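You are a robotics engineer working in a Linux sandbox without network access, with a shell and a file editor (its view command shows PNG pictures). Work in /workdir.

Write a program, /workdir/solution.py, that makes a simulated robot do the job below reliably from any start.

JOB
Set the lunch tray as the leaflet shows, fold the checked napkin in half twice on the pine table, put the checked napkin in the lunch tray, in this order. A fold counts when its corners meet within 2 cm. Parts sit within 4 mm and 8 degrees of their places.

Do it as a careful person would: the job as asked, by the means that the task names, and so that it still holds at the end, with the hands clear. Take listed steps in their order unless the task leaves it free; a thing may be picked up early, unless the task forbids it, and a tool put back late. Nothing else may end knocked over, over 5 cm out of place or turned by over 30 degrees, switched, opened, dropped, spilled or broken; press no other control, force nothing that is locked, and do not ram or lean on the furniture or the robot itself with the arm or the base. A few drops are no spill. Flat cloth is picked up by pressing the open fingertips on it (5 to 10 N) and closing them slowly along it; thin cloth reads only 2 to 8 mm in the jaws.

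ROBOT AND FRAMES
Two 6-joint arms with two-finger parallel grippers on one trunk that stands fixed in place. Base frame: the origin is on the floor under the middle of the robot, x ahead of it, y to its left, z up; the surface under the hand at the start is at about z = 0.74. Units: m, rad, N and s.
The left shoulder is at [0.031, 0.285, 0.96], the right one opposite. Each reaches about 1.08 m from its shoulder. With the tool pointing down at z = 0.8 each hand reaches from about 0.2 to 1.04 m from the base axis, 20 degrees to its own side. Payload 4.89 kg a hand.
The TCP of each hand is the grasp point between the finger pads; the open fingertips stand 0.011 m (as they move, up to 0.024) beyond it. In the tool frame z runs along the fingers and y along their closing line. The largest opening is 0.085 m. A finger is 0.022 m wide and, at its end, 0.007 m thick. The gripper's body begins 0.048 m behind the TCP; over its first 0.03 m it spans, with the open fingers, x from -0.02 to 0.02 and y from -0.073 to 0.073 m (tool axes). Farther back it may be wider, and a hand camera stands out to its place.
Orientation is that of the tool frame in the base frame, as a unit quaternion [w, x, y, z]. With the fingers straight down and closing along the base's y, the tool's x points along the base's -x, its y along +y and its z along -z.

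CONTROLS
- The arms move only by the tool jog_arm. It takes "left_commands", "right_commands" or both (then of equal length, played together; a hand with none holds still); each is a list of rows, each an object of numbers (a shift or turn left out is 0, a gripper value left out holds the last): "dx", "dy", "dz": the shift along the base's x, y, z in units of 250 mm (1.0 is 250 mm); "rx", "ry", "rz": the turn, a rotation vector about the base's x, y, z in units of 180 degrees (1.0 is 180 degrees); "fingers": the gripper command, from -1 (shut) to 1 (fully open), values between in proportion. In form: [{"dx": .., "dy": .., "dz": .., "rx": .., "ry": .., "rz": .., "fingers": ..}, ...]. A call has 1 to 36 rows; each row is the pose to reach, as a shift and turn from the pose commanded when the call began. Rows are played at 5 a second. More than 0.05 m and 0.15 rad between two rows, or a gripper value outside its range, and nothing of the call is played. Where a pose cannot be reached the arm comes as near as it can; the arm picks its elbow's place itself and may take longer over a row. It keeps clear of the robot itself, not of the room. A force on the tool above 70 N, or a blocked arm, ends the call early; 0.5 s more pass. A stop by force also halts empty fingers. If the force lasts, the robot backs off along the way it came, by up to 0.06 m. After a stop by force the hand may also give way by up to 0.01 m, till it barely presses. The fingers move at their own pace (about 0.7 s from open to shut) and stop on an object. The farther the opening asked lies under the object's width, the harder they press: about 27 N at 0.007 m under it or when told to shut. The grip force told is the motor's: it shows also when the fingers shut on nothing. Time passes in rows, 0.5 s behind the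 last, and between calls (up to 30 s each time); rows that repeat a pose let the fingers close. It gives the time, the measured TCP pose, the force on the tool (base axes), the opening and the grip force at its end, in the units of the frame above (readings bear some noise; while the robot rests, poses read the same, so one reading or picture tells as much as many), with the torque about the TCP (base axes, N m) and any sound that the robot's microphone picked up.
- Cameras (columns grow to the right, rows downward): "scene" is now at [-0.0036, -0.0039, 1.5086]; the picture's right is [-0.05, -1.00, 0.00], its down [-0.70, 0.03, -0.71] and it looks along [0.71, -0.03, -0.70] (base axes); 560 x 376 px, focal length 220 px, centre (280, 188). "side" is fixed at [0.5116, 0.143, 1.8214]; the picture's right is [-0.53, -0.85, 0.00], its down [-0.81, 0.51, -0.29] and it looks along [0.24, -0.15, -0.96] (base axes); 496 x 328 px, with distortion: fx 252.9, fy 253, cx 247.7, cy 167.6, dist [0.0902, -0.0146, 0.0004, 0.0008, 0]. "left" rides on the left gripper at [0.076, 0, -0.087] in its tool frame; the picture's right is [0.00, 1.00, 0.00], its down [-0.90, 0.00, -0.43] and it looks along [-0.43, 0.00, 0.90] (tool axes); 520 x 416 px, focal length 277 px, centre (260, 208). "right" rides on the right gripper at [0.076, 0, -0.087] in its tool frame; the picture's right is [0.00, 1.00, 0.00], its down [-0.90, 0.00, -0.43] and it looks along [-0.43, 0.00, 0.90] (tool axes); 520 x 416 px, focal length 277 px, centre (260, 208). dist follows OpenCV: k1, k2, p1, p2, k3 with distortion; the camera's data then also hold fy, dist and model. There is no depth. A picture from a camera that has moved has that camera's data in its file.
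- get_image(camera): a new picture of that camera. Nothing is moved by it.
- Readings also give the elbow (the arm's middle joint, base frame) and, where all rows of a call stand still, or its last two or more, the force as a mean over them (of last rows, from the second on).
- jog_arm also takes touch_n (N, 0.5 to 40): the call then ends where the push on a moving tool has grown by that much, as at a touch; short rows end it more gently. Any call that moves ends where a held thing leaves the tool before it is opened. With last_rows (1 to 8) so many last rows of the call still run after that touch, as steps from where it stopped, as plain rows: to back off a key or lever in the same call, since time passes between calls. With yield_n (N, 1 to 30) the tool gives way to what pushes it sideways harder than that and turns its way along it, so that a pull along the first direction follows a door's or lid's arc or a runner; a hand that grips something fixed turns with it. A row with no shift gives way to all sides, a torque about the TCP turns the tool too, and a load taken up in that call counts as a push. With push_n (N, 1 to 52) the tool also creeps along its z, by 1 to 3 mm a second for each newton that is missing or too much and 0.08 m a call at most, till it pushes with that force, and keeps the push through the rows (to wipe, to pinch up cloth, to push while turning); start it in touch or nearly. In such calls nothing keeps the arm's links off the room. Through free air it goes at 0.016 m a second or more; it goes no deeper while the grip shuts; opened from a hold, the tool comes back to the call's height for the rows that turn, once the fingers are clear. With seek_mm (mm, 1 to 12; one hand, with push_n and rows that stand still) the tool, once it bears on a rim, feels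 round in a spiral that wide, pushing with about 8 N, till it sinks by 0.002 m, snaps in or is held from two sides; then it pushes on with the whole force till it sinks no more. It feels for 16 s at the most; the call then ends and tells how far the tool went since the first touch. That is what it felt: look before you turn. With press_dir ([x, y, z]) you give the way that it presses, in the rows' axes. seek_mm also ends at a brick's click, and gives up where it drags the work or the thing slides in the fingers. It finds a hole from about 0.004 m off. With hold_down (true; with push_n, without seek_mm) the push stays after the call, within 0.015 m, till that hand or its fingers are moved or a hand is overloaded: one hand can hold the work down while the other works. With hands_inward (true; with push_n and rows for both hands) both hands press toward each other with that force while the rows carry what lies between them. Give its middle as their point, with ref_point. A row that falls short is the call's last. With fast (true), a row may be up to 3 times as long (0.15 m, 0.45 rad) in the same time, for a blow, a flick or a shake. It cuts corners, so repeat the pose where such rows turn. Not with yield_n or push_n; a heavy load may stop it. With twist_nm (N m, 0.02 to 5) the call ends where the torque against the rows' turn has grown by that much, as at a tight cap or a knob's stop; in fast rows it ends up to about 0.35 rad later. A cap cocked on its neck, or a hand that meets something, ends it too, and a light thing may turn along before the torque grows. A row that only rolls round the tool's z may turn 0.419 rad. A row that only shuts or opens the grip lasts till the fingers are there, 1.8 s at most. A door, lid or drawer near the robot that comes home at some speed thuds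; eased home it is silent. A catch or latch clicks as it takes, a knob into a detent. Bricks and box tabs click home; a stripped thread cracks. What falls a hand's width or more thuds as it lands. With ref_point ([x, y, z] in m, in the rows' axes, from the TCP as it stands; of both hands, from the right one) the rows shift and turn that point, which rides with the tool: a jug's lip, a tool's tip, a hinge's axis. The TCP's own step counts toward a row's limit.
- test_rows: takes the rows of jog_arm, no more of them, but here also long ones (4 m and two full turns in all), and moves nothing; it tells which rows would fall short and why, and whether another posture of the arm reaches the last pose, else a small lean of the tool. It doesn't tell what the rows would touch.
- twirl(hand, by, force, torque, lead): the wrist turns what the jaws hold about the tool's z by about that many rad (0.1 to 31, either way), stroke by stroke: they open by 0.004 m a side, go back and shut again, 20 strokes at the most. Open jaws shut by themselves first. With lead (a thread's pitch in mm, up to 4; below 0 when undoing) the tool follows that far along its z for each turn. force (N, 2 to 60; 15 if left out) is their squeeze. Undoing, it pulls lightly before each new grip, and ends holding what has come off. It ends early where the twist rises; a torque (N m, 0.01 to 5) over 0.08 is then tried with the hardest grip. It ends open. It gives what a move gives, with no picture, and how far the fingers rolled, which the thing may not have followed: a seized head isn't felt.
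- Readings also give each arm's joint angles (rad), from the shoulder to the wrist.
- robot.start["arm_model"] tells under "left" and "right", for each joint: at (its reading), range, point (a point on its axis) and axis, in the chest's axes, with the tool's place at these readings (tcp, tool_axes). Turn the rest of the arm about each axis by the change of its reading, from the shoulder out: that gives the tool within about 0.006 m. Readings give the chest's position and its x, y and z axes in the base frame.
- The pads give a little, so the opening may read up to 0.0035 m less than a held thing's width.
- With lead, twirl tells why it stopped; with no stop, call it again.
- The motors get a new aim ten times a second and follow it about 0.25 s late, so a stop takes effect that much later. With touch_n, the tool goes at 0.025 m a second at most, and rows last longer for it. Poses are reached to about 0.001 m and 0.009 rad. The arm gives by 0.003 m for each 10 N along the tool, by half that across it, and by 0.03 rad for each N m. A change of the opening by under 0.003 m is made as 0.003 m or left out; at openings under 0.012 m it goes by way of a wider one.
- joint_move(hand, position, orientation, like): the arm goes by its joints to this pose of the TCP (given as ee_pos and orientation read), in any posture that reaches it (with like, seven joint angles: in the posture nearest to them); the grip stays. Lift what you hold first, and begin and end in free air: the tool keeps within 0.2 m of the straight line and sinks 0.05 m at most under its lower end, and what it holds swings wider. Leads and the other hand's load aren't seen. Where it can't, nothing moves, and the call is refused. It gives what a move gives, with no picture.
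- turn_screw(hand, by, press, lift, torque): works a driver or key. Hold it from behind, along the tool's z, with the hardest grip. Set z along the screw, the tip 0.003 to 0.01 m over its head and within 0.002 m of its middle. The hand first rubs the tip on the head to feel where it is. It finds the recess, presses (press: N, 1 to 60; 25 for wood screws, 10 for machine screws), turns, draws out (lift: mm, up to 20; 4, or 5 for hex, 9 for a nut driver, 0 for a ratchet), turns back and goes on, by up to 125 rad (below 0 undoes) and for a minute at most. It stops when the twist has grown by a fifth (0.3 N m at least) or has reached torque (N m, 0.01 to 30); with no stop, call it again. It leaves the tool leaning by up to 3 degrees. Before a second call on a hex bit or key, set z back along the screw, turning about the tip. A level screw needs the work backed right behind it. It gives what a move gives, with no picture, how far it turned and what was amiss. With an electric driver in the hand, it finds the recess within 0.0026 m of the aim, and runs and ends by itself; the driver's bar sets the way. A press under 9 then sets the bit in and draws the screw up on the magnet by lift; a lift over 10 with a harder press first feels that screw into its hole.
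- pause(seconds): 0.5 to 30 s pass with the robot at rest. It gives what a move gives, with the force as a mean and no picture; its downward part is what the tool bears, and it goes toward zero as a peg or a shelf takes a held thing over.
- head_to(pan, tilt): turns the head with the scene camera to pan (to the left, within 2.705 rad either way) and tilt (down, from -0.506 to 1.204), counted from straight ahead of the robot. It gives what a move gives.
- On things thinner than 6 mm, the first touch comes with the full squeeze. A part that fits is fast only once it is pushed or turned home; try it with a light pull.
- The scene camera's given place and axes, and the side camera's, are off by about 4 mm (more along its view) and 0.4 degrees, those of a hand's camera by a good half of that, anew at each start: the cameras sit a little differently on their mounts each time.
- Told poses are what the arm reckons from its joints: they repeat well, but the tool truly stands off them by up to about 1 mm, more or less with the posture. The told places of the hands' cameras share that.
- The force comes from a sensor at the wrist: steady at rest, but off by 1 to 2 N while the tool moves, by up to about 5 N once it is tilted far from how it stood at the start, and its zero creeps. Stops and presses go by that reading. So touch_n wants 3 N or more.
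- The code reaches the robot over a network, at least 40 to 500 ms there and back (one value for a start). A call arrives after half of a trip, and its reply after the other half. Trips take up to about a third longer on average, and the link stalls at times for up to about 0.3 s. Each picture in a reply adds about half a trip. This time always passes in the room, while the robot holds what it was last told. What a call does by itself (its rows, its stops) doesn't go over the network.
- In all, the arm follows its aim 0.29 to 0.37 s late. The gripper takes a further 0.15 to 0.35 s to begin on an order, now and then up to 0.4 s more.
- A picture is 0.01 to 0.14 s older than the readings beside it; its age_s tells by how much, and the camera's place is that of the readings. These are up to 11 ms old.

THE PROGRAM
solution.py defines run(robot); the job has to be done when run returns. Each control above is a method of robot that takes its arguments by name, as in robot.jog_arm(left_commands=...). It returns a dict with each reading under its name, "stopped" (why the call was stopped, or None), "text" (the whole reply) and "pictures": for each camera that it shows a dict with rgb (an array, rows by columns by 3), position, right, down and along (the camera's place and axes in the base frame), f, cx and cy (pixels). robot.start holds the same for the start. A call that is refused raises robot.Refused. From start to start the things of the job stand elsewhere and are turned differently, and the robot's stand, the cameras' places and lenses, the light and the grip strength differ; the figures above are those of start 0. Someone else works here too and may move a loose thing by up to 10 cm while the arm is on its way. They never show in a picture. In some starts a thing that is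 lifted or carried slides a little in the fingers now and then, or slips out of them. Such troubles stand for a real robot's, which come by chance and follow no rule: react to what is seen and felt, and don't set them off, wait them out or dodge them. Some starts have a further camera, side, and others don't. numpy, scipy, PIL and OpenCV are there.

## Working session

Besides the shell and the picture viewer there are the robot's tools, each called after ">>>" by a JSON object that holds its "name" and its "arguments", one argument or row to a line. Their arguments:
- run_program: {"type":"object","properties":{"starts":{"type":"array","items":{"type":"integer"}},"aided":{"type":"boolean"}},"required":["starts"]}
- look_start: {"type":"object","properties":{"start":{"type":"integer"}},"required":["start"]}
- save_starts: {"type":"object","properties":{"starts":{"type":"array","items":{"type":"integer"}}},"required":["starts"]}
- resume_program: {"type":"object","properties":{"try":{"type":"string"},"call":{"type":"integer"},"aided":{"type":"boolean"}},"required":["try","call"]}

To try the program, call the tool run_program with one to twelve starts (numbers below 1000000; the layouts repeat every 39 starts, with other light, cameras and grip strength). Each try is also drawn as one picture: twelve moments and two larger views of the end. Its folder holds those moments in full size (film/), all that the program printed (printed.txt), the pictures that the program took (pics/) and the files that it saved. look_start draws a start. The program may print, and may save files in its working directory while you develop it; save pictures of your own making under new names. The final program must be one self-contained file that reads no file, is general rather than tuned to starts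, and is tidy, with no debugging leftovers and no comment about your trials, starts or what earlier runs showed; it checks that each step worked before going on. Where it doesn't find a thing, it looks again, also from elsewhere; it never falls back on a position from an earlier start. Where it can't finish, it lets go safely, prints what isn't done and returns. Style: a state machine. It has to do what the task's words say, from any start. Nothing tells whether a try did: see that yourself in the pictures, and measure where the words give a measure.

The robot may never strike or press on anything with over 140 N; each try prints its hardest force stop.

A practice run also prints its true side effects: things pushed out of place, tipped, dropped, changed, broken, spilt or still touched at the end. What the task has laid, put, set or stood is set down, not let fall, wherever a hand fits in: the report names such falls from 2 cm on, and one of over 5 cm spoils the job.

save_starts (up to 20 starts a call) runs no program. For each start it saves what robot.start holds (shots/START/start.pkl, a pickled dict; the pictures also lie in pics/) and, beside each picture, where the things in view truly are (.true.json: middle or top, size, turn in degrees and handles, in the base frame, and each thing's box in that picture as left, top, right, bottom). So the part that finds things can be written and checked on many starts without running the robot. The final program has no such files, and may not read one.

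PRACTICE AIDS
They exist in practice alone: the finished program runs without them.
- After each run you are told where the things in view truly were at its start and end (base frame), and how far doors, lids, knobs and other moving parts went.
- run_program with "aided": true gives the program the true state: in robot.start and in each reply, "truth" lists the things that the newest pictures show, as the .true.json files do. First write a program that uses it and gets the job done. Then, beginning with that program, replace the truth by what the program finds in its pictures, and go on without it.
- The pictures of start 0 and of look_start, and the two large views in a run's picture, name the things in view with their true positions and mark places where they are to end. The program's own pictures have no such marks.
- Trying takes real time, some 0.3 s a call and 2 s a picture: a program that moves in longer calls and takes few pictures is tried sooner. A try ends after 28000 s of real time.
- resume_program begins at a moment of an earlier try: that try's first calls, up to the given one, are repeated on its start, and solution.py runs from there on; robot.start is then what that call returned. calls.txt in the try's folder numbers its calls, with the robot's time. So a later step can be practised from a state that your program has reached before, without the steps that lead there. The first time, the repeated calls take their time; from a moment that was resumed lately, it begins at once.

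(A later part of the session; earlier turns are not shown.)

```bash
cd /workdir && ls && wc -l src/*.py dev/*.py && cat mk.sh && cat src/a_head.py && cat src/e_cloth.py
```

```text
dev
mk.sh
pics
runs
shots
solution.py
src
start0
tmp
tools_truth.py
    86 src/a_head.py
   381 src/b_see.py
   174 src/c_move.py
   258 src/d_job.py
   163 src/e_cloth.py
     8 src/f_run.py
    36 dev/base0.py
    59 dev/base1.py
    38 dev/cl.py
    78 dev/cl2.py
     4 dev/clothonly.py
     9 dev/data.py
    18 dev/exp10.py
    46 dev/exp11.py
    33 dev/exp12.py
    19 dev/exp13.py
    54 dev/exp14.py
    78 dev/exp15.py
    52 dev/exp2.py
    38 dev/exp3.py
    38 dev/exp4.py
    53 dev/exp5.py
    75 dev/exp6.py
    44 dev/exp7.py
    22 dev/exp8.py
    69 dev/exp9.py
    11 dev/flat.py
     1 dev/ids.py
    96 dev/it1.py
    75 dev/it2.py
    23 dev/kin.py
    12 dev/mont.py
     4 dev/resume.py
    13 dev/show.py
    12 dev/t_edge.py
    28 dev/t_geo.py
    14 dev/t_meas.py
    20 dev/t_nap.py
    21 dev/t_part.py
     7 dev/t_sheet.py
    11 dev/t_slide.py
    17 dev/t_tray.py
    15 dev/top.py
    22 dev/vis.py
    82 dev/wrap.py
  2417 total
cd /workdir; cat src/*.py "$@" > solution.py; python3 -c "import ast;ast.parse(open('solution.py').read())"; date
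"""Set the lunch tray, fold the checked napkin twice and put it in the tray.

The right hand stands the six parts in their pockets.  Both hands then fold the
napkin and carry it over.  Everything is found with the right hand's camera.
"""
from collections import Counter
from dataclasses import dataclass
from enum import Enum, auto
from itertools import product

import cv2
import numpy as np
from scipy.optimize import least_squares
from scipy.spatial.transform import Rotation

X, Y, Z = np.eye(3)
HANDS = ("left", "right")
SIDE = {"left": 1, "right": -1}

TABLE = 0.74            # height of the pine table
FULL_GAP = 0.085        # largest opening of a gripper
CAMERA_AT = np.array([0.076, 0.0, -0.087])          # hand camera in the tool frame
CAMERA_AXES = np.array([[0.0, -0.9027, -0.4303], [1.0, 0.0, 0.0], [0.0, -0.4303, 0.9027]])

# The tray in its own frame: x away from the robot, origin under its middle.
TRAY_HALF = np.array([0.1385, 0.1297])
TRAY_FLOOR = 0.006
TRAY_TOP = 0.0277
TRAY_INNER = (0.0688, -0.0777)                      # inner edges of the two pocket blocks
NAPKIN_PLACE = np.array([-0.031, 0.022])


class Unfinished(Exception):
    """The job cannot go on."""


@dataclass(frozen=True)
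class Part:
    """An upright round part and the pocket that the leaflet gives it."""
    name: str
    radius: float
    height: float
    colour: str
    rim: tuple          # height and radius of the circle that shows best from above
    grip: tuple         # height and width at which it is held
    pocket: tuple       # x, y and radius in the tray's frame


PARTS = (
    Part("olive jar", 0.0205, 0.052, "red", (0.052, 0.0201), (0.041, 0.041), (0.1041, 0.0942, 0.0215)),
    Part("tiramisu jar", 0.0235, 0.062, "white", (0.062, 0.0232), (0.043, 0.047), (0.1041, 0.0332, 0.0245)),
    Part("small glass", 0.026, 0.075, "clear", (0.075, 0.0248), (0.053, 0.051), (0.1041, -0.0308, 0.027)),
    Part("lemonade bottle", 0.024, 0.138, "green", (0.138, 0.013), (0.116, 0.029), (0.1041, -0.0928, 0.025)),
    Part("salt cellar", 0.015, 0.056, "white", (0.048, 0.0141), (0.041, 0.030), (0.005, -0.1038, 0.0161)),
    Part("pepper pot", 0.015, 0.056, "black", (0.048, 0.0141), (0.041, 0.030), (-0.075, -0.1038, 0.0161)),
)


# ---------------------------------------------------------------- geometry

def turn(axis, angle):
    return Rotation.from_rotvec(axis * angle).as_matrix()


def heading(angle):
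    return np.array([np.cos(angle), np.sin(angle), 0.0])


def at_height(point, height):
    """The point straight over or under `point` at this height above the table."""
    return np.array([point[0], point[1], TABLE + height])


def circle(count):
    angles = np.arange(count) * 2 * np.pi / count
    return np.column_stack([np.cos(angles), np.sin(angles), np.zeros(count)])


def robust_solve(matrix, values, scale, weights=1.0):
    """Least squares that ignores outliers; gives the solution and the residuals."""
    residual = values
    for width in (4, 4, 2, 2, 1, 1, 1):
        root = np.sqrt(weights) / (1 + (residual / (width * scale)) ** 2)
        solution = np.linalg.lstsq(matrix * root[:, None], values * root, rcond=None)[0]
        residual = values - matrix @ solution
    return solution, residual

    # ---- folding the napkin

    def sight_napkin(self, near, height):
        """Look until the whole napkin shows in the middle of the picture."""
        self.travel(LEFT_PARKED, FULL_GAP, "left")
        elsewhere = [self.tray.point(offset) for offset in ((-0.1, 0.35), (0.1, 0.5), (-0.1, 0.6), (-0.1, 0))]
        for _ in range(8):
            outline = napkin_outline(self.look_from(sighting(near, height)), self.edge)
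            if outline is None and not elsewhere:
                break
            if outline is None:
                near = elsewhere.pop(0)
                continue
            self.sheet = Sheet(outline)
            if np.linalg.norm(self.sheet.centre - at_height(near, 0)) < 0.05:
                return self.sheet
            near = self.sheet.centre
        raise Unfinished("the napkin was not found")

    def glide(self, keys, half, gap=None, step=0.016, alike=False, **options):
        """Move both hands, at a fixed spacing, through keys of (x, y, direction, height, lean)."""
        way = [np.array(keys[0])]
        for key in map(np.array, keys[1:]):
            count = int(np.linalg.norm((key - way[-1]) * [1, 1, 0.17, 1, 0.14]) / step) + 2
            way += list(np.linspace(way[-1], key, count)[1:])
        return self.arms.together([pair(key, key[2], half, *key[3:], alike) for key in way], gap, **options)

    def bring_hands(self, poses, gap):
        """Take both hands to these poses, the left one last."""
        self.travel(poses["right"], gap)
        self.travel(poses["left"], gap, "left")

    def find_napkin(self):
        sheet = self.sight_napkin(self.tray.point((-0.03, 0.37)), 0.54)
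        if min(sheet.length, sheet.width) < 0.29 or sheet.filled < 0.88:
            raise Unfinished("the napkin does not lie flat")
        self.span = sheet.width + 0.003
        upright = pair(sheet.centre, sheet.yaw, self.span / 2 - PINCH_INSET, 0.05, alike=True)
        return State.DRAW_NAPKIN if max(abs(pose[5]) for pose in upright.values()) > 0.01 else State.FIRST_FOLD

    def draw_napkin(self):
        """Slide the napkin by its near hem to where both hands reach its middle."""
        sheet = self.sheet
        hem = sheet.near + 0.035 * heading(sheet.yaw)
        start = pair(hem, sheet.yaw, 0.125, 0.006, alike=True)
        self.bring_hands({hand: shifted(pose, 0.09 * Z) for hand, pose in start.items()}, 0.02)
        self.arms.together([start])
        goal = at_height((self.edge + 0.055, self.tray.point(TRAY_HALF)[1] + 0.19), 0)
        paths = {hand: [pose] * 3 for hand, pose in start.items()}
        for share in np.linspace(0, 1, 13)[1:]:
            yaw = sheet.yaw * (1 - share)
            for hand, pose in start.items():
                tip = hem + share * (goal - hem) + SIDE[hand] * 0.125 * heading(yaw + np.pi / 2) + 0.006 * Z
                paths[hand].append(pose_with(FINGERTIP, tip, pose[3] + yaw - sheet.yaw, 0, pose[5]))
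        self.arms.play(paths, push_n=3, press_dir=[0, 0, -1])
        self.arms.nudge(HANDS, 0.1 * Z, step=0.015)
        return State.FIND_NAPKIN

    def laying_keys(self, half):
        """The way that lays the hanging napkin beside the tray, one end just over the table's edge."""
        def keys(y):
            return [(self.edge + self.span / 2 + inward, y + aside, -np.pi / 2, height, TUNE.get('lay', 0) * (height < 0.1))
                    for inward, aside, height in ((0.005, 0.2, 0.17), (0.005, 0.185, 0.13), (0.005, 0.145, 0.12),
                                                  (0.005, 0.01, 0.01), (-OVERHANG, 0, 0.01))]

        def awkwardness(y):
            first, last = (pair(key, key[2], half, *key[3:], True) for key in keys(y)[::4])
            short = max(0.012 - spare_reach(hand, poses[hand]) for poses in (first, last) for hand in HANDS)
            return (max(short, 0) + 0.02 * max(abs(pose[5]) for pose in first.values())
                    + 0.04 * max(abs(pose[5]) for pose in last.values()) + 0.03 * y)

        return keys(min(self.tray.point(TRAY_HALF)[1] + np.arange(0.04, 0.2, 0.02), key=awkwardness))

    def first_fold(self):
        """Pinch both ends of the napkin's midline, lift till the halves hang together, and lay them down."""
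        centre, yaw, half = self.sheet.centre + TUNE.get('off', 0) * heading(self.sheet.yaw), self.sheet.yaw + TUNE.get('twist', 0.02), self.span / 2 - PINCH_INSET
        down = pair(centre, yaw, half, 0.006, alike=True)
        self.bring_hands({hand: shifted(pose, 0.095 * Z) for hand, pose in down.items()}, 0.035)
        self.look()
        self.arms.together([down])
        gaps = [0.035] * 4 + list(np.linspace(0.03, 0, 7)) + [0]
        self.arms.play({hand: [down[hand]] * len(gaps) for hand in HANDS}, gaps, push_n=7, press_dir=[0, 0, -1])
        if not all(0.0007 < self.arms.gap(hand) < 0.012 for hand in HANDS):
            self.arms.fingers(HANDS, 0.035)
            self.arms.nudge(HANDS, 0.1 * Z, step=0.015)
            return State.FIND_NAPKIN
        laying = self.laying_keys(half)
        self.glide([(*centre[:2], yaw, 0.002, 0), (*centre[:2], yaw, 0.19, 0), (*laying[0][:3], 0.19, 0), laying[0]],
                   half, alike=True)
        self.glide(laying, half, alike=True)
        self.arms.fingers(HANDS, 0.025)
        self.arms.move({hand: [shifted(self.arms.aim[hand], rise * Z) for rise in (0.015, 0.03, 0.045, 0.12)]
                        for hand in HANDS})
        self.sight_napkin(np.add(laying[-1][:2], (0, 0.08)), 0.46)
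        return State.SECOND_FOLD

    def take_at_edge(self, y, opening, sweep):
        """Grip what overhangs the table's edge by its faces; gives the key at which it is held.

        The lower fingers lift the overhang.  With `sweep` the upper ones draw more cloth into the jaws.
        """
        held = np.array([self.edge + 0.002, y, 0, 0.004, LEAN])
        lifted = held + opening / 2 * np.array([np.cos(LEAN), 0, 0, np.sin(LEAN), 0])
        ready = lifted - [0.002, 0, 0, 0.026, 0]
        over = (ready[0] - 0.02, y, 0, 0.12, 0.3)
        self.bring_hands(pair(over, 0, GRIP_HALF + 0.02, *over[3:]), opening)
        self.glide([over, (ready[0] - 0.05, y, 0, 0.05, LEAN), ready - [0.05, 0, 0, 0, 0], ready], GRIP_HALF, step=0.02)
        start = ready
        if not sweep:
            start = lifted
            self.glide([ready, start], GRIP_HALF, step=0.005)
        self.look()
        shares = np.minimum(np.arange(1, 12) / 8, 1)
        pairs = [pair(key, 0, GRIP_HALF, *key[3:]) for key in start + shares[:, None] * (held - start)]
        self.arms.play({hand: [poses[hand] for poses in pairs] for hand in HANDS}, list(opening * (1 - shares)))
        self.look()
        self.robot.get_image(camera='left')
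        return held

    def second_fold(self):
        """Take the strip's near end, draw the strip back and lay that end on the far one."""
        strip = self.sheet
        held = self.take_at_edge(strip.near[1], 0.06, True)
        slack = held + [0.065, 0, 0, 0.09, -0.3]
        self.glide([held, slack], GRIP_HALF)
        tab = self.span - (far_end(napkin_outline(self.look(), self.edge))[0] + 0.006 - held[0])
        top = np.array([self.edge - 0.025, held[1], 0, 0.17, 0.1])
        self.glide([slack, top], GRIP_HALF)
        for _ in range(3):
            end = far_end(napkin_outline(self.look(), self.edge))
            excess = end[0] - (self.edge + self.span / 2 - TUNE.get('spine', 0.028))
            if excess < 0.003:
                break
            self.glide([top, top - [excess, 0, 0, 0, 0]], GRIP_HALF, step=0.008)
            top[0] -= excess
        print('tab', tab, 'end', end - [self.edge, 0, 0])
        x, aside, lean = end[0] - tab + TUNE.get('ahead', 0.004), end[1] - held[1], TUNE.get('lend', -0.25)
        self.glide([top, (x - 0.09, held[1] + 0.4 * aside, 0, 0.125, 0), (x - 0.03, held[1] + 0.8 * aside, 0, 0.06, 0.7 * lean),
                    (x, end[1], 0, 0.014, lean)], GRIP_HALF, step=0.012)
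        self.look()
        self.arms.fingers(HANDS, TUNE.get('open', 0.02))
        self.arms.nudge(HANDS, TUNE.get('comb', 0.025) * X + TUNE.get('rise', 0.03) * Z, step=0.008)
        self.arms.nudge(HANDS, 0.1 * Z - 0.03 * X)
        self.sight_napkin(end - 0.08 * X, 0.36)
        return State.CARRY_NAPKIN

    def carry_napkin(self):
        """Take the folded napkin by its spine and lay it in the tray."""
        held = self.take_at_edge(self.sheet.near[1] + 0.003, 0.06, False)
        x, y, _ = self.tray.point(NAPKIN_PLACE)
        self.glide([held, (held[0] + 0.06, held[1], 0, 0.19, 0.3), (x + 0.075, y, 0, 0.19, 0.5)], GRIP_HALF)
        self.glide([(x + ahead, y, 0, height, 0.5) for ahead, height in
                    ((0.075, 0.19), (0.075, 0.135), (0.05, 0.115), (-0.06, 0.024))], GRIP_HALF)
        self.look()
        self.arms.fingers(HANDS, 0.02)
        self.arms.nudge(HANDS, 0.04 * Z - 0.01 * X, step=0.015)
        self.arms.nudge(HANDS, 0.12 * Z)
        return State.CHECK_NAPKIN

    def check_napkin(self):
        self.sight_napkin(self.tray.point(NAPKIN_PLACE), 0.36)
        return State.DONE
```

```bash
cd /workdir && cat src/c_move.py && cat src/f_run.py
```

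```text
# ------------------------------------------------------------------ motion
#
# A pose is (x, y, z, yaw, tilt, lean).  With all angles 0 the fingers point down
# and the hand's camera is on the far side.  Tilt swings the fingers towards the
# camera's side, lean swings them along their closing line.  Yaw stays within one
# turn from the arm's plane, as the wrist does, so poses can be mixed in proportion.

FINGERS_DOWN = np.diag([1.0, -1.0, -1.0])
FINGERTIP = np.array([0, 0, 0.024])     # the tips of nearly shut fingers, in the tool frame


def axes_of(pose):
    return turn(Z, pose[3]) @ turn(Y, -pose[4]) @ turn(X, pose[5]) @ FINGERS_DOWN


def pose_with(offset, point, yaw, tilt=0.0, lean=0.0):
    """The pose that brings the tool-frame point `offset` to `point`."""
    pose = np.r_[point, yaw, tilt, lean]
    pose[:3] -= axes_of(pose) @ offset
    return pose


def shifted(pose, shift):
    return np.r_[pose[:3] + shift, pose[3:]]


def wrist_of(hand, pose):
    """The wrist's centre as seen from the shoulder, and the heading of the arm's plane."""
    wrist = pose[:3] - 0.242 * axes_of(pose)[:, 2] - [0.06, 0.42 * SIDE[hand], 0.96]
    aside = np.arcsin(min(1.0, 0.134 / np.hypot(wrist[0], wrist[1])))
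    return wrist, np.arctan2(wrist[1], wrist[0]) + SIDE[hand] * aside


def spare_reach(hand, pose):
    """How much stretch the arm has left in this pose; below 0 it is out of reach."""
    wrist, plane = wrist_of(hand, pose)
    axes = axes_of(pose)
    link = np.cross(axes[:, 2], heading(plane + np.pi / 2))
    link /= np.linalg.norm(link)
    joint = wrist - 0.1 * link
    roll = np.arctan2(np.cross(link, axes[:, 0]) @ axes[:, 2], -link @ axes[:, 0])
    return min(0.8169 - np.hypot(joint @ heading(plane), joint[2]), (3.05 - abs(roll)) * 0.2)


def camera_over(point, height, roll=0.3, tilt=0.45):
    """The right hand's pose with its camera here, rolled so far from the arm's plane."""
    pose = pose_with(CAMERA_AT, at_height(point, height), roll, tilt)
    for _ in range(4):
        pose = pose_with(CAMERA_AT, at_height(point, height), wrist_of("right", pose)[1] + roll, tilt)
    return pose


def sighting(target, height):
    """The right hand's pose that shows this point clear of the fingers, from as near overhead as it reaches."""
    towards = heading(np.arctan2(target[1] + 0.42, target[0] - 0.06))
    for back in np.arange(0.04, 0.6, 0.02):
        pose = camera_over(target[:2] - back * towards[:2], height, 0.3, 0.22 + np.arctan(back / height))
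        if spare_reach("right", pose) > 0.02:
            break
    return pose


def within_reach(hand, start, goal):
    """A way between two poses, drawn in towards the arm as far as the turn of the hand asks for."""
    home = np.array([0.45, 0.2 * SIDE[hand]])
    for share in np.arange(0, 1, 0.05):
        way = [np.r_[pose[:2] + share * (home - pose[:2]), pose[2:]] for pose in (start, goal)]
        if all(spare_reach(hand, pose) > 0.008 for pose in np.linspace(*way, 16)):
            return [start, *way, goal] if share else way
    return [start, goal]


def pair(centre, direction, half, height, lean=0.0, alike=False):
    """Both hands' poses, side by side with their fingertips `half` to either side of `centre`.

    The fingers close along `direction` and lean that way, further where an arm's reach asks for it.
    The cameras are on the outer sides, or both on the right if `alike`.
    """
    poses = {}
    for hand in HANDS:
        tip = at_height(centre, height) + SIDE[hand] * half * heading(direction + np.pi / 2)
        sense = 1 if alike or hand == "right" else -1
        options = [pose_with(FINGERTIP, tip, direction + np.pi + sense * np.pi / 2, 0, sense * (lean + extra))
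                   for extra in sorted(np.arange(-0.8, 0.81, 0.02), key=abs)]
        poses[hand] = next((pose for pose in options if spare_reach(hand, pose) > 0.012), options[0])
    return poses


def clearance(pose, gap, obstacles):
    """The least distance from the hand, taken as balls, to upright (foot, radius, height) things."""
    balls = [(0, 0, -0.09, 0.042), (0, 0, -0.14, 0.045), (*CAMERA_AT, 0.025)]
    for side in (1, -1):
        balls += [(0, side * (gap / 2 + 0.004), 0.012, 0.012), (0, side * (gap / 2 + 0.012), -0.02, 0.015),
                  (0, side * (gap / 4 + 0.032), -0.058, 0.02)]
    balls = np.array(balls)
    centres = pose[:3] + balls[:, :3] @ axes_of(pose).T
    least = 1.0
    for foot, radius, height in obstacles:
        beside = np.maximum(np.linalg.norm(centres[:, :2] - foot[:2], axis=1) - radius, 0)
        over = np.maximum(centres[:, 2] - foot[2] - height, 0)
        least = min(least, (np.hypot(beside, over) - balls[:, 3]).min())
    return least


class Arms:
    """Plays paths of poses and keeps the latest readings."""

    def __init__(self, robot):
        self.robot = robot
        self.reading = robot.start
        self.aim = {hand: self.measured(hand) for hand in HANDS}

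    def measured(self, hand):
        w, x, y, z = self.reading[hand + "_orientation"]
        yaw, pitch, lean = Rotation.from_matrix(
            Rotation.from_quat([x, y, z, w]).as_matrix() @ FINGERS_DOWN).as_euler("ZYX")
        pose = np.r_[self.reading[hand + "_ee_pos"], yaw, -pitch, lean]
        plane = wrist_of(hand, pose)[1]
        pose[3] = plane + (yaw - plane) % (2 * np.pi)
        return pose

    def gap(self, hand):
        return self.reading[hand + "_finger_gap"]

    def play(self, paths, gaps=None, **options):
        """Play one pose a row for each hand; False if that was stopped or fell short."""
        length = len(next(iter(paths.values())))
        gaps = gaps if isinstance(gaps, list) else [gaps] * length
        for first in range(0, length, 36):
            rows = slice(first, first + 36)
            commands = {hand + "_commands": [self.row(hand, pose, gap) for pose, gap in zip(path[rows], gaps[rows])]
                        for hand, path in paths.items()}
            self.reading = self.robot.jog_arm(**commands, **options)
            arrived = not self.reading["stopped"]
            for hand, path in paths.items():
                self.aim[hand] = np.array(path[rows][-1])
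                miss = np.abs(self.measured(hand) - self.aim[hand])
                short = miss[:3].max() > 0.005 or miss[3:].max() > 0.04
                if short or self.reading["stopped"] or "push_n" in options:
                    self.aim[hand] = self.measured(hand)
                arrived = arrived and ("push_n" in options or not short)
            if not arrived:
                return False
        return True

    def row(self, hand, pose, gap):
        shift = (pose[:3] - self.aim[hand][:3]) / 0.25
        twist = Rotation.from_matrix(axes_of(pose) @ axes_of(self.aim[hand]).T).as_rotvec() / np.pi
        row = dict(zip(("dx", "dy", "dz", "rx", "ry", "rz"), map(float, np.r_[shift, twist])))
        if gap is not None:
            row["fingers"] = float(np.clip(2 * gap / FULL_GAP - 1, -1, 1))
        return row

    def move(self, ways, gap=None, step=0.04, **options):
        """Go through each hand's list of poses together, at most `step` a row, and come to rest."""
        paths = {hand: [self.aim[hand]] for hand in ways}
        for goals in zip(*ways.values()):
            legs = {hand: (paths[hand][-1], goal) for hand, goal in zip(ways, goals)}
            count = max(max(np.linalg.norm((end - start)[:3]) / step, np.abs(end - start)[3:].sum() / 0.14)
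                        for start, end in legs.values())
            for hand, (start, end) in legs.items():
                paths[hand] += list(np.linspace(start, end, int(count + 0.999) + 1)[1:])
        return self.play({hand: path[1:] + path[-1:] for hand, path in paths.items()}, gap, **options)

    def nudge(self, hands, shift, gap=None, step=0.04, **options):
        return self.move({hand: [shifted(self.aim[hand], shift)] for hand in hands}, gap, step, **options)

    def fingers(self, hands, gap, rows=3):
        return self.play({hand: [self.aim[hand]] * rows for hand in hands}, gap)

    def together(self, pairs, gap=None, step=0.04, **options):
        return self.move({hand: [poses[hand] for poses in pairs] for hand in HANDS}, gap, step, **options)


def run(robot):
    job = Job(robot)
    try:
        job.run()
    except (Unfinished, robot.Refused) as trouble:
        print(f"Not finished: {trouble}.")
```

```bash
cd /workdir && cat src/d_job.py
```

```text
# --------------------------------------------------------------------- job

class State(Enum):
    SURVEY = auto()
    NEXT_PART = auto()
    FIND_PART = auto()
    PICK_PART = auto()
    SEAT_PART = auto()
    CHECK_PART = auto()
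    FIND_NAPKIN = auto()
    DRAW_NAPKIN = auto()
    FIRST_FOLD = auto()
    SECOND_FOLD = auto()
    CARRY_NAPKIN = auto()
    CHECK_NAPKIN = auto()
    DONE = auto()


RIGHT = ("right",)
PAD = np.array([0, 0, 0.012])           # the point between the pads that lies on a held part's axis
LEFT_PARKED = np.array([0.45, 0.52, 1.08, np.pi, 0, 0])
PINCH_INSET = 0.018                     # how far inside its hems the napkin is pinched
OVERHANG = 0.012                        # how far the once folded napkin is laid over the table's edge
GRIP_HALF = 0.057                       # half the spacing of the hands on the folded napkin
LEAN = 0.7                              # their lean where they take it at the table's edge
TWIST = 0.0
TUNE = {}
VANTAGES = ((0.62, -0.25), (0.82, -0.42), (0.62, 0.02), (0.8, -0.12), (0.55, -0.5), (0.68, 0.2))


class Job:
    """The state machine: each state is a method that returns the next state."""

    def __init__(self, robot):
        self.robot = robot
        self.arms = Arms(robot)
        self.visits = Counter()
        self.pine = None
        self.mount = np.zeros(6)
        self.tray = None
        self.feet = {}                  # where each part was last seen standing
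        self.seated = []
        self.part = None
        self.edge = None                # x of the table's near edge
        self.sheet = None               # the napkin as last seen
        self.span = None                # the length of its first fold

    def run(self):
        state = State.SURVEY
        while state is not State.DONE:
            self.visits[state, self.part] += 1
            if self.visits[state, self.part] > 8:
                raise Unfinished(f"the step {state.name} keeps failing")
            state = getattr(self, state.name.lower())()

    # ---- looking

    def look(self):
        picture = self.robot.get_image(camera="right")["pictures"]["right"]
        if self.pine is None:
            self.pine = pine_colour(picture)
        return View(picture, self.arms.gap("right"), self.pine, self.mount)

    def look_from(self, pose):
        self.travel(pose, FULL_GAP)
        return self.look()

    def travel(self, goal, gap=None, hand="right"):
        """Take a hand to a pose, above all that stands on the table."""
        start = self.arms.aim[hand]
        way = self.skirting_leaflet(*(shifted(pose, max(TABLE + 0.185 - pose[2], 0) * Z) for pose in (start, goal)))
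        middle = len(way) // 2
        way[middle - 1:middle + 1] = within_reach(hand, *way[middle - 1:middle + 1])
        return self.arms.move({hand: [pose for pose in way if spare_reach(hand, pose) > 0.003] + [goal]}, gap)

    def skirting_leaflet(self, start, goal):
        """A way between two poses that keeps out of the room behind the tray."""
        way = [start, goal]
        if self.tray is not None and max(start[1], goal[1]) > self.tray.centre[1] - TRAY_HALF[1]:
            way[1:1] = [shifted(pose, min(self.tray.centre[0] + 0.105 - pose[0], 0) * X) for pose in way]
        return way

    def empty_pockets(self):
        return [part for part in PARTS if part not in self.seated]

    def obstacles(self):
        """All the parts but the one in work, as (foot, radius, height)."""
        return [(foot, part.radius, part.height) for part, foot in self.feet.items() if part != self.part]

    def locate_parts(self, views, parts):
        """Note where these parts stand, on the table or in the tray; gives those that do not show."""
        grid = Grid((0.4, -0.72), (1.2, 0.45), 0.002)
        allowed = table_region(views, grid)
        for part in self.seated:
            allowed &= np.linalg.norm(grid.xy - self.feet[part][:2], axis=2) > part.radius + 0.01
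        for part in parts:
            self.feet.pop(part, None)
            foot = search_part(views, part, grid, allowed, TRAY_FLOOR / 2)
            if foot is not None:
                self.feet[part] = at_height(foot, self.tray.ground(foot))
        return [part for part in parts if part not in self.feet]

    # ---- setting the tray

    def survey(self):
        """Find the tray, calibrate the camera on it and find the parts."""
        self.arms.move({"left": [LEFT_PARKED]}, FULL_GAP)
        poses = [camera_over((0.52, -0.25), 0.5, np.pi, 0)] + [camera_over(point, 0.5) for point in VANTAGES]
        for pose in poses:
            views = [self.look_from(pose)]
            self.tray = search_tray(views[0], PARTS)
            if self.tray is not None:
                break
        else:
            raise Unfinished("the lunch tray was not found")
        for offset, height, roll, tilt in (((-0.2, -0.04), 0.34, np.pi, 0), ((-0.08, -0.1), 0.36, 1.5, 0.45),
                                           ((-0.16, -0.04), 0.42, 0.25, 0.45), ((-0.02, -0.2), 0.42, 0.25, 0.45)):
            views.append(self.look_from(camera_over(self.tray.point(offset), height, roll, tilt)))
        self.mount, self.tray = calibrate(views, self.tray)
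        self.edge = near_edge(views)
        missing = self.locate_parts(views, PARTS)
        for point in VANTAGES:
            if missing:
                views.append(self.look_from(camera_over(point, 0.42)))
                missing = self.locate_parts(views, missing)
        return State.NEXT_PART

    def next_part(self):
        if not self.empty_pockets():
            self.part = None
            return State.FIND_NAPKIN
        self.part = self.empty_pockets()[0]
        return State.PICK_PART if self.part in self.feet else State.FIND_PART

    def find_part(self):
        """Look for the part in work from one vantage after another."""
        last = self.feet.get(self.part, self.arms.aim["right"])
        views = []
        for point in (last[:2] - [0.06, 0], *VANTAGES):
            views.append(self.look_from(camera_over(point, 0.4)))
            if not self.locate_parts(views, [self.part]):
                return State.PICK_PART
        raise Unfinished(f"the {self.part.name} was not found")

    def hold_pose(self, foot, tilt, gap):
        """The pose that holds the part at this place with most room round the hand, and its spare reach."""
        def rating(pose):
            reach = min(spare_reach("right", shifted(pose, rise * Z)) for rise in (0, 0.07))
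            return min(clearance(pose, gap, self.obstacles()), 0.02) + 10 * min(reach - 0.01, 0), reach

        plane = wrist_of("right", camera_over(foot, 0.15))[1]
        poses = {roll: pose_with(PAD, foot + self.part.grip[0] * Z, plane + roll, tilt)
                 for roll in np.arange(0.2, 2.8, 0.1)}
        best = poses[max(poses, key=lambda roll: rating(poses[roll])[0] - 0.003 * roll)]
        return best, rating(best)[1]

    def pick_part(self):
        """Hover over the part, look, go down round it, look again and grip."""
        part, foot = self.part, self.feet[self.part]
        opening = 2 * part.radius + 0.022 if part.colour != "green" else part.grip[1] + 0.024
        for tilt in (0.45, 0.55, 0.65, 0.75):
            grasp, reach = self.hold_pose(foot, tilt, opening)
            self.seat_pose, seat_reach = self.hold_pose(self.tray.point(part.pocket, TRAY_FLOOR), tilt,
                                                        part.grip[1] + 0.009)
            if min(reach, seat_reach) > 0.008:
                break
        drop = (part.height - part.grip[0] + 0.028) * Z
        self.travel(shifted(grasp, drop), opening)
        view = self.look()
        seen = search_part([view], part, Grid.around(foot, 0.13, 0.0015), foot=foot[2] - TABLE)
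        if seen is None:
            return State.FIND_PART
        self.feet[part] = measure_part(view, part, seen)[0]
        if np.linalg.norm(self.feet[part] - foot) > 0.009:
            return State.PICK_PART
        grasp = shifted(grasp, self.feet[part] - foot)
        arrived = self.arms.move({"right": [shifted(grasp, drop - 0.005 * Z), grasp]}, step=0.008, touch_n=6)
        view = self.look()
        foot, swell, agreeing = measure_part(view, part, self.feet[part])
        if not arrived or agreeing < 0.45 or abs(swell) > 0.001:
            self.arms.nudge(RIGHT, 0.08 * Z, step=0.02)
            return State.FIND_PART
        self.foot_in_view = (foot - view.origin) @ view.axes
        self.arms.fingers(RIGHT, 0.0)
        if not self.holds_part():
            self.arms.fingers(RIGHT, opening)
            return State.FIND_PART
        return State.SEAT_PART

    def holds_part(self):
        return abs(self.arms.gap("right") - self.part.grip[1]) < 0.005

    def held_foot(self, view):
        """Where the held part's foot is: as gripped, and centred by the fingers."""
        expected = view.origin + view.axes @ self.foot_in_view
        foot, _, agreeing = measure_part(view, self.part, expected)
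        across = view.axes[:, 0]
        return expected + across * ((foot - expected) @ across if agreeing > 0.25 else 0)

    def carry(self, goal):
        """Take the held part to a pose, no higher than the things on its way ask for."""
        start = self.arms.aim["right"]
        below = self.part.grip[0] + 0.011
        for height in np.arange(TRAY_TOP + 0.022, 0.2, 0.01):
            way = self.skirting_leaflet(*(np.r_[pose[:2], TABLE + height + below, pose[3:]] for pose in (start, goal)))
            poses = np.vstack([np.linspace(a, b, 15) for a, b in zip(way, way[1:])])
            if all(clearance(pose, self.part.grip[1], self.obstacles()) > 0.012
                   and all(foot[2] + tall + 0.015 < TABLE + height
                           or np.linalg.norm(pose[:2] - foot[:2]) > radius + self.part.radius + 0.02
                           for foot, radius, tall in self.obstacles()) for pose in poses):
                break
        return self.arms.move({"right": way}, step=0.03)

    def seat_part(self):
        """Carry the part to just before its pocket, sight both, and lower it in."""
        part = self.part
        self.carry(shifted(self.seat_pose, -0.055 * heading(self.seat_pose[3])))
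        if not self.holds_part():
            return State.FIND_PART
        view = self.look()
        foot = self.held_foot(view)
        for other, place in {**self.feet, part: foot}.items():
            view.hide(other, place)
        tray, agreeing = self.tray.fitted(view, self.empty_pockets())
        if agreeing < 0.6:
            raise Unfinished("the lunch tray has moved")
        self.tray = tray
        mouth = tray.point(part.pocket, TRAY_TOP)
        shift = mouth + 0.014 * Z - foot
        self.arms.move({"right": [shifted(self.arms.aim["right"], shift * [1, 1, k]) for k in (0, 1)]}, step=0.025)
        if not self.holds_part():
            return State.FIND_PART
        level = shifted(self.arms.aim["right"], mouth - self.held_foot(self.look()))
        rise = 0.011
        for offset in np.vstack([np.zeros(3), 0.0015 * circle(6), 0.003 * circle(12)]):
            self.arms.move({"right": [shifted(level, offset + rise * Z)]}, step=0.003)
            self.arms.nudge(RIGHT, -(rise + 0.027) * Z, step=0.0017, touch_n=4)
            rise = self.arms.aim["right"][2] - level[2] + 0.004
            if rise < -0.002 or not self.holds_part():
                break
            self.arms.nudge(RIGHT, 0.004 * Z)
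        else:
            raise Unfinished(f"the {part.name} does not go into its pocket")
        self.arms.fingers(RIGHT, self.arms.gap("right") + 0.009)
        self.arms.nudge(RIGHT, (part.height - part.grip[0] + 0.03) * Z, step=0.015)
        return State.CHECK_PART

    def check_part(self):
        """See that the part stands on the floor of its pocket."""
        place = self.tray.point(self.part.pocket, TRAY_FLOOR)
        foot, swell, agreeing = measure_part(self.look(), self.part, place)
        if agreeing < 0.35 or np.linalg.norm(foot - place) > 0.0035 or abs(swell) > 0.09 * self.part.rim[1]:
            return State.FIND_PART
        self.feet[self.part] = place
        self.seated.append(self.part)
        return State.NEXT_PART
```

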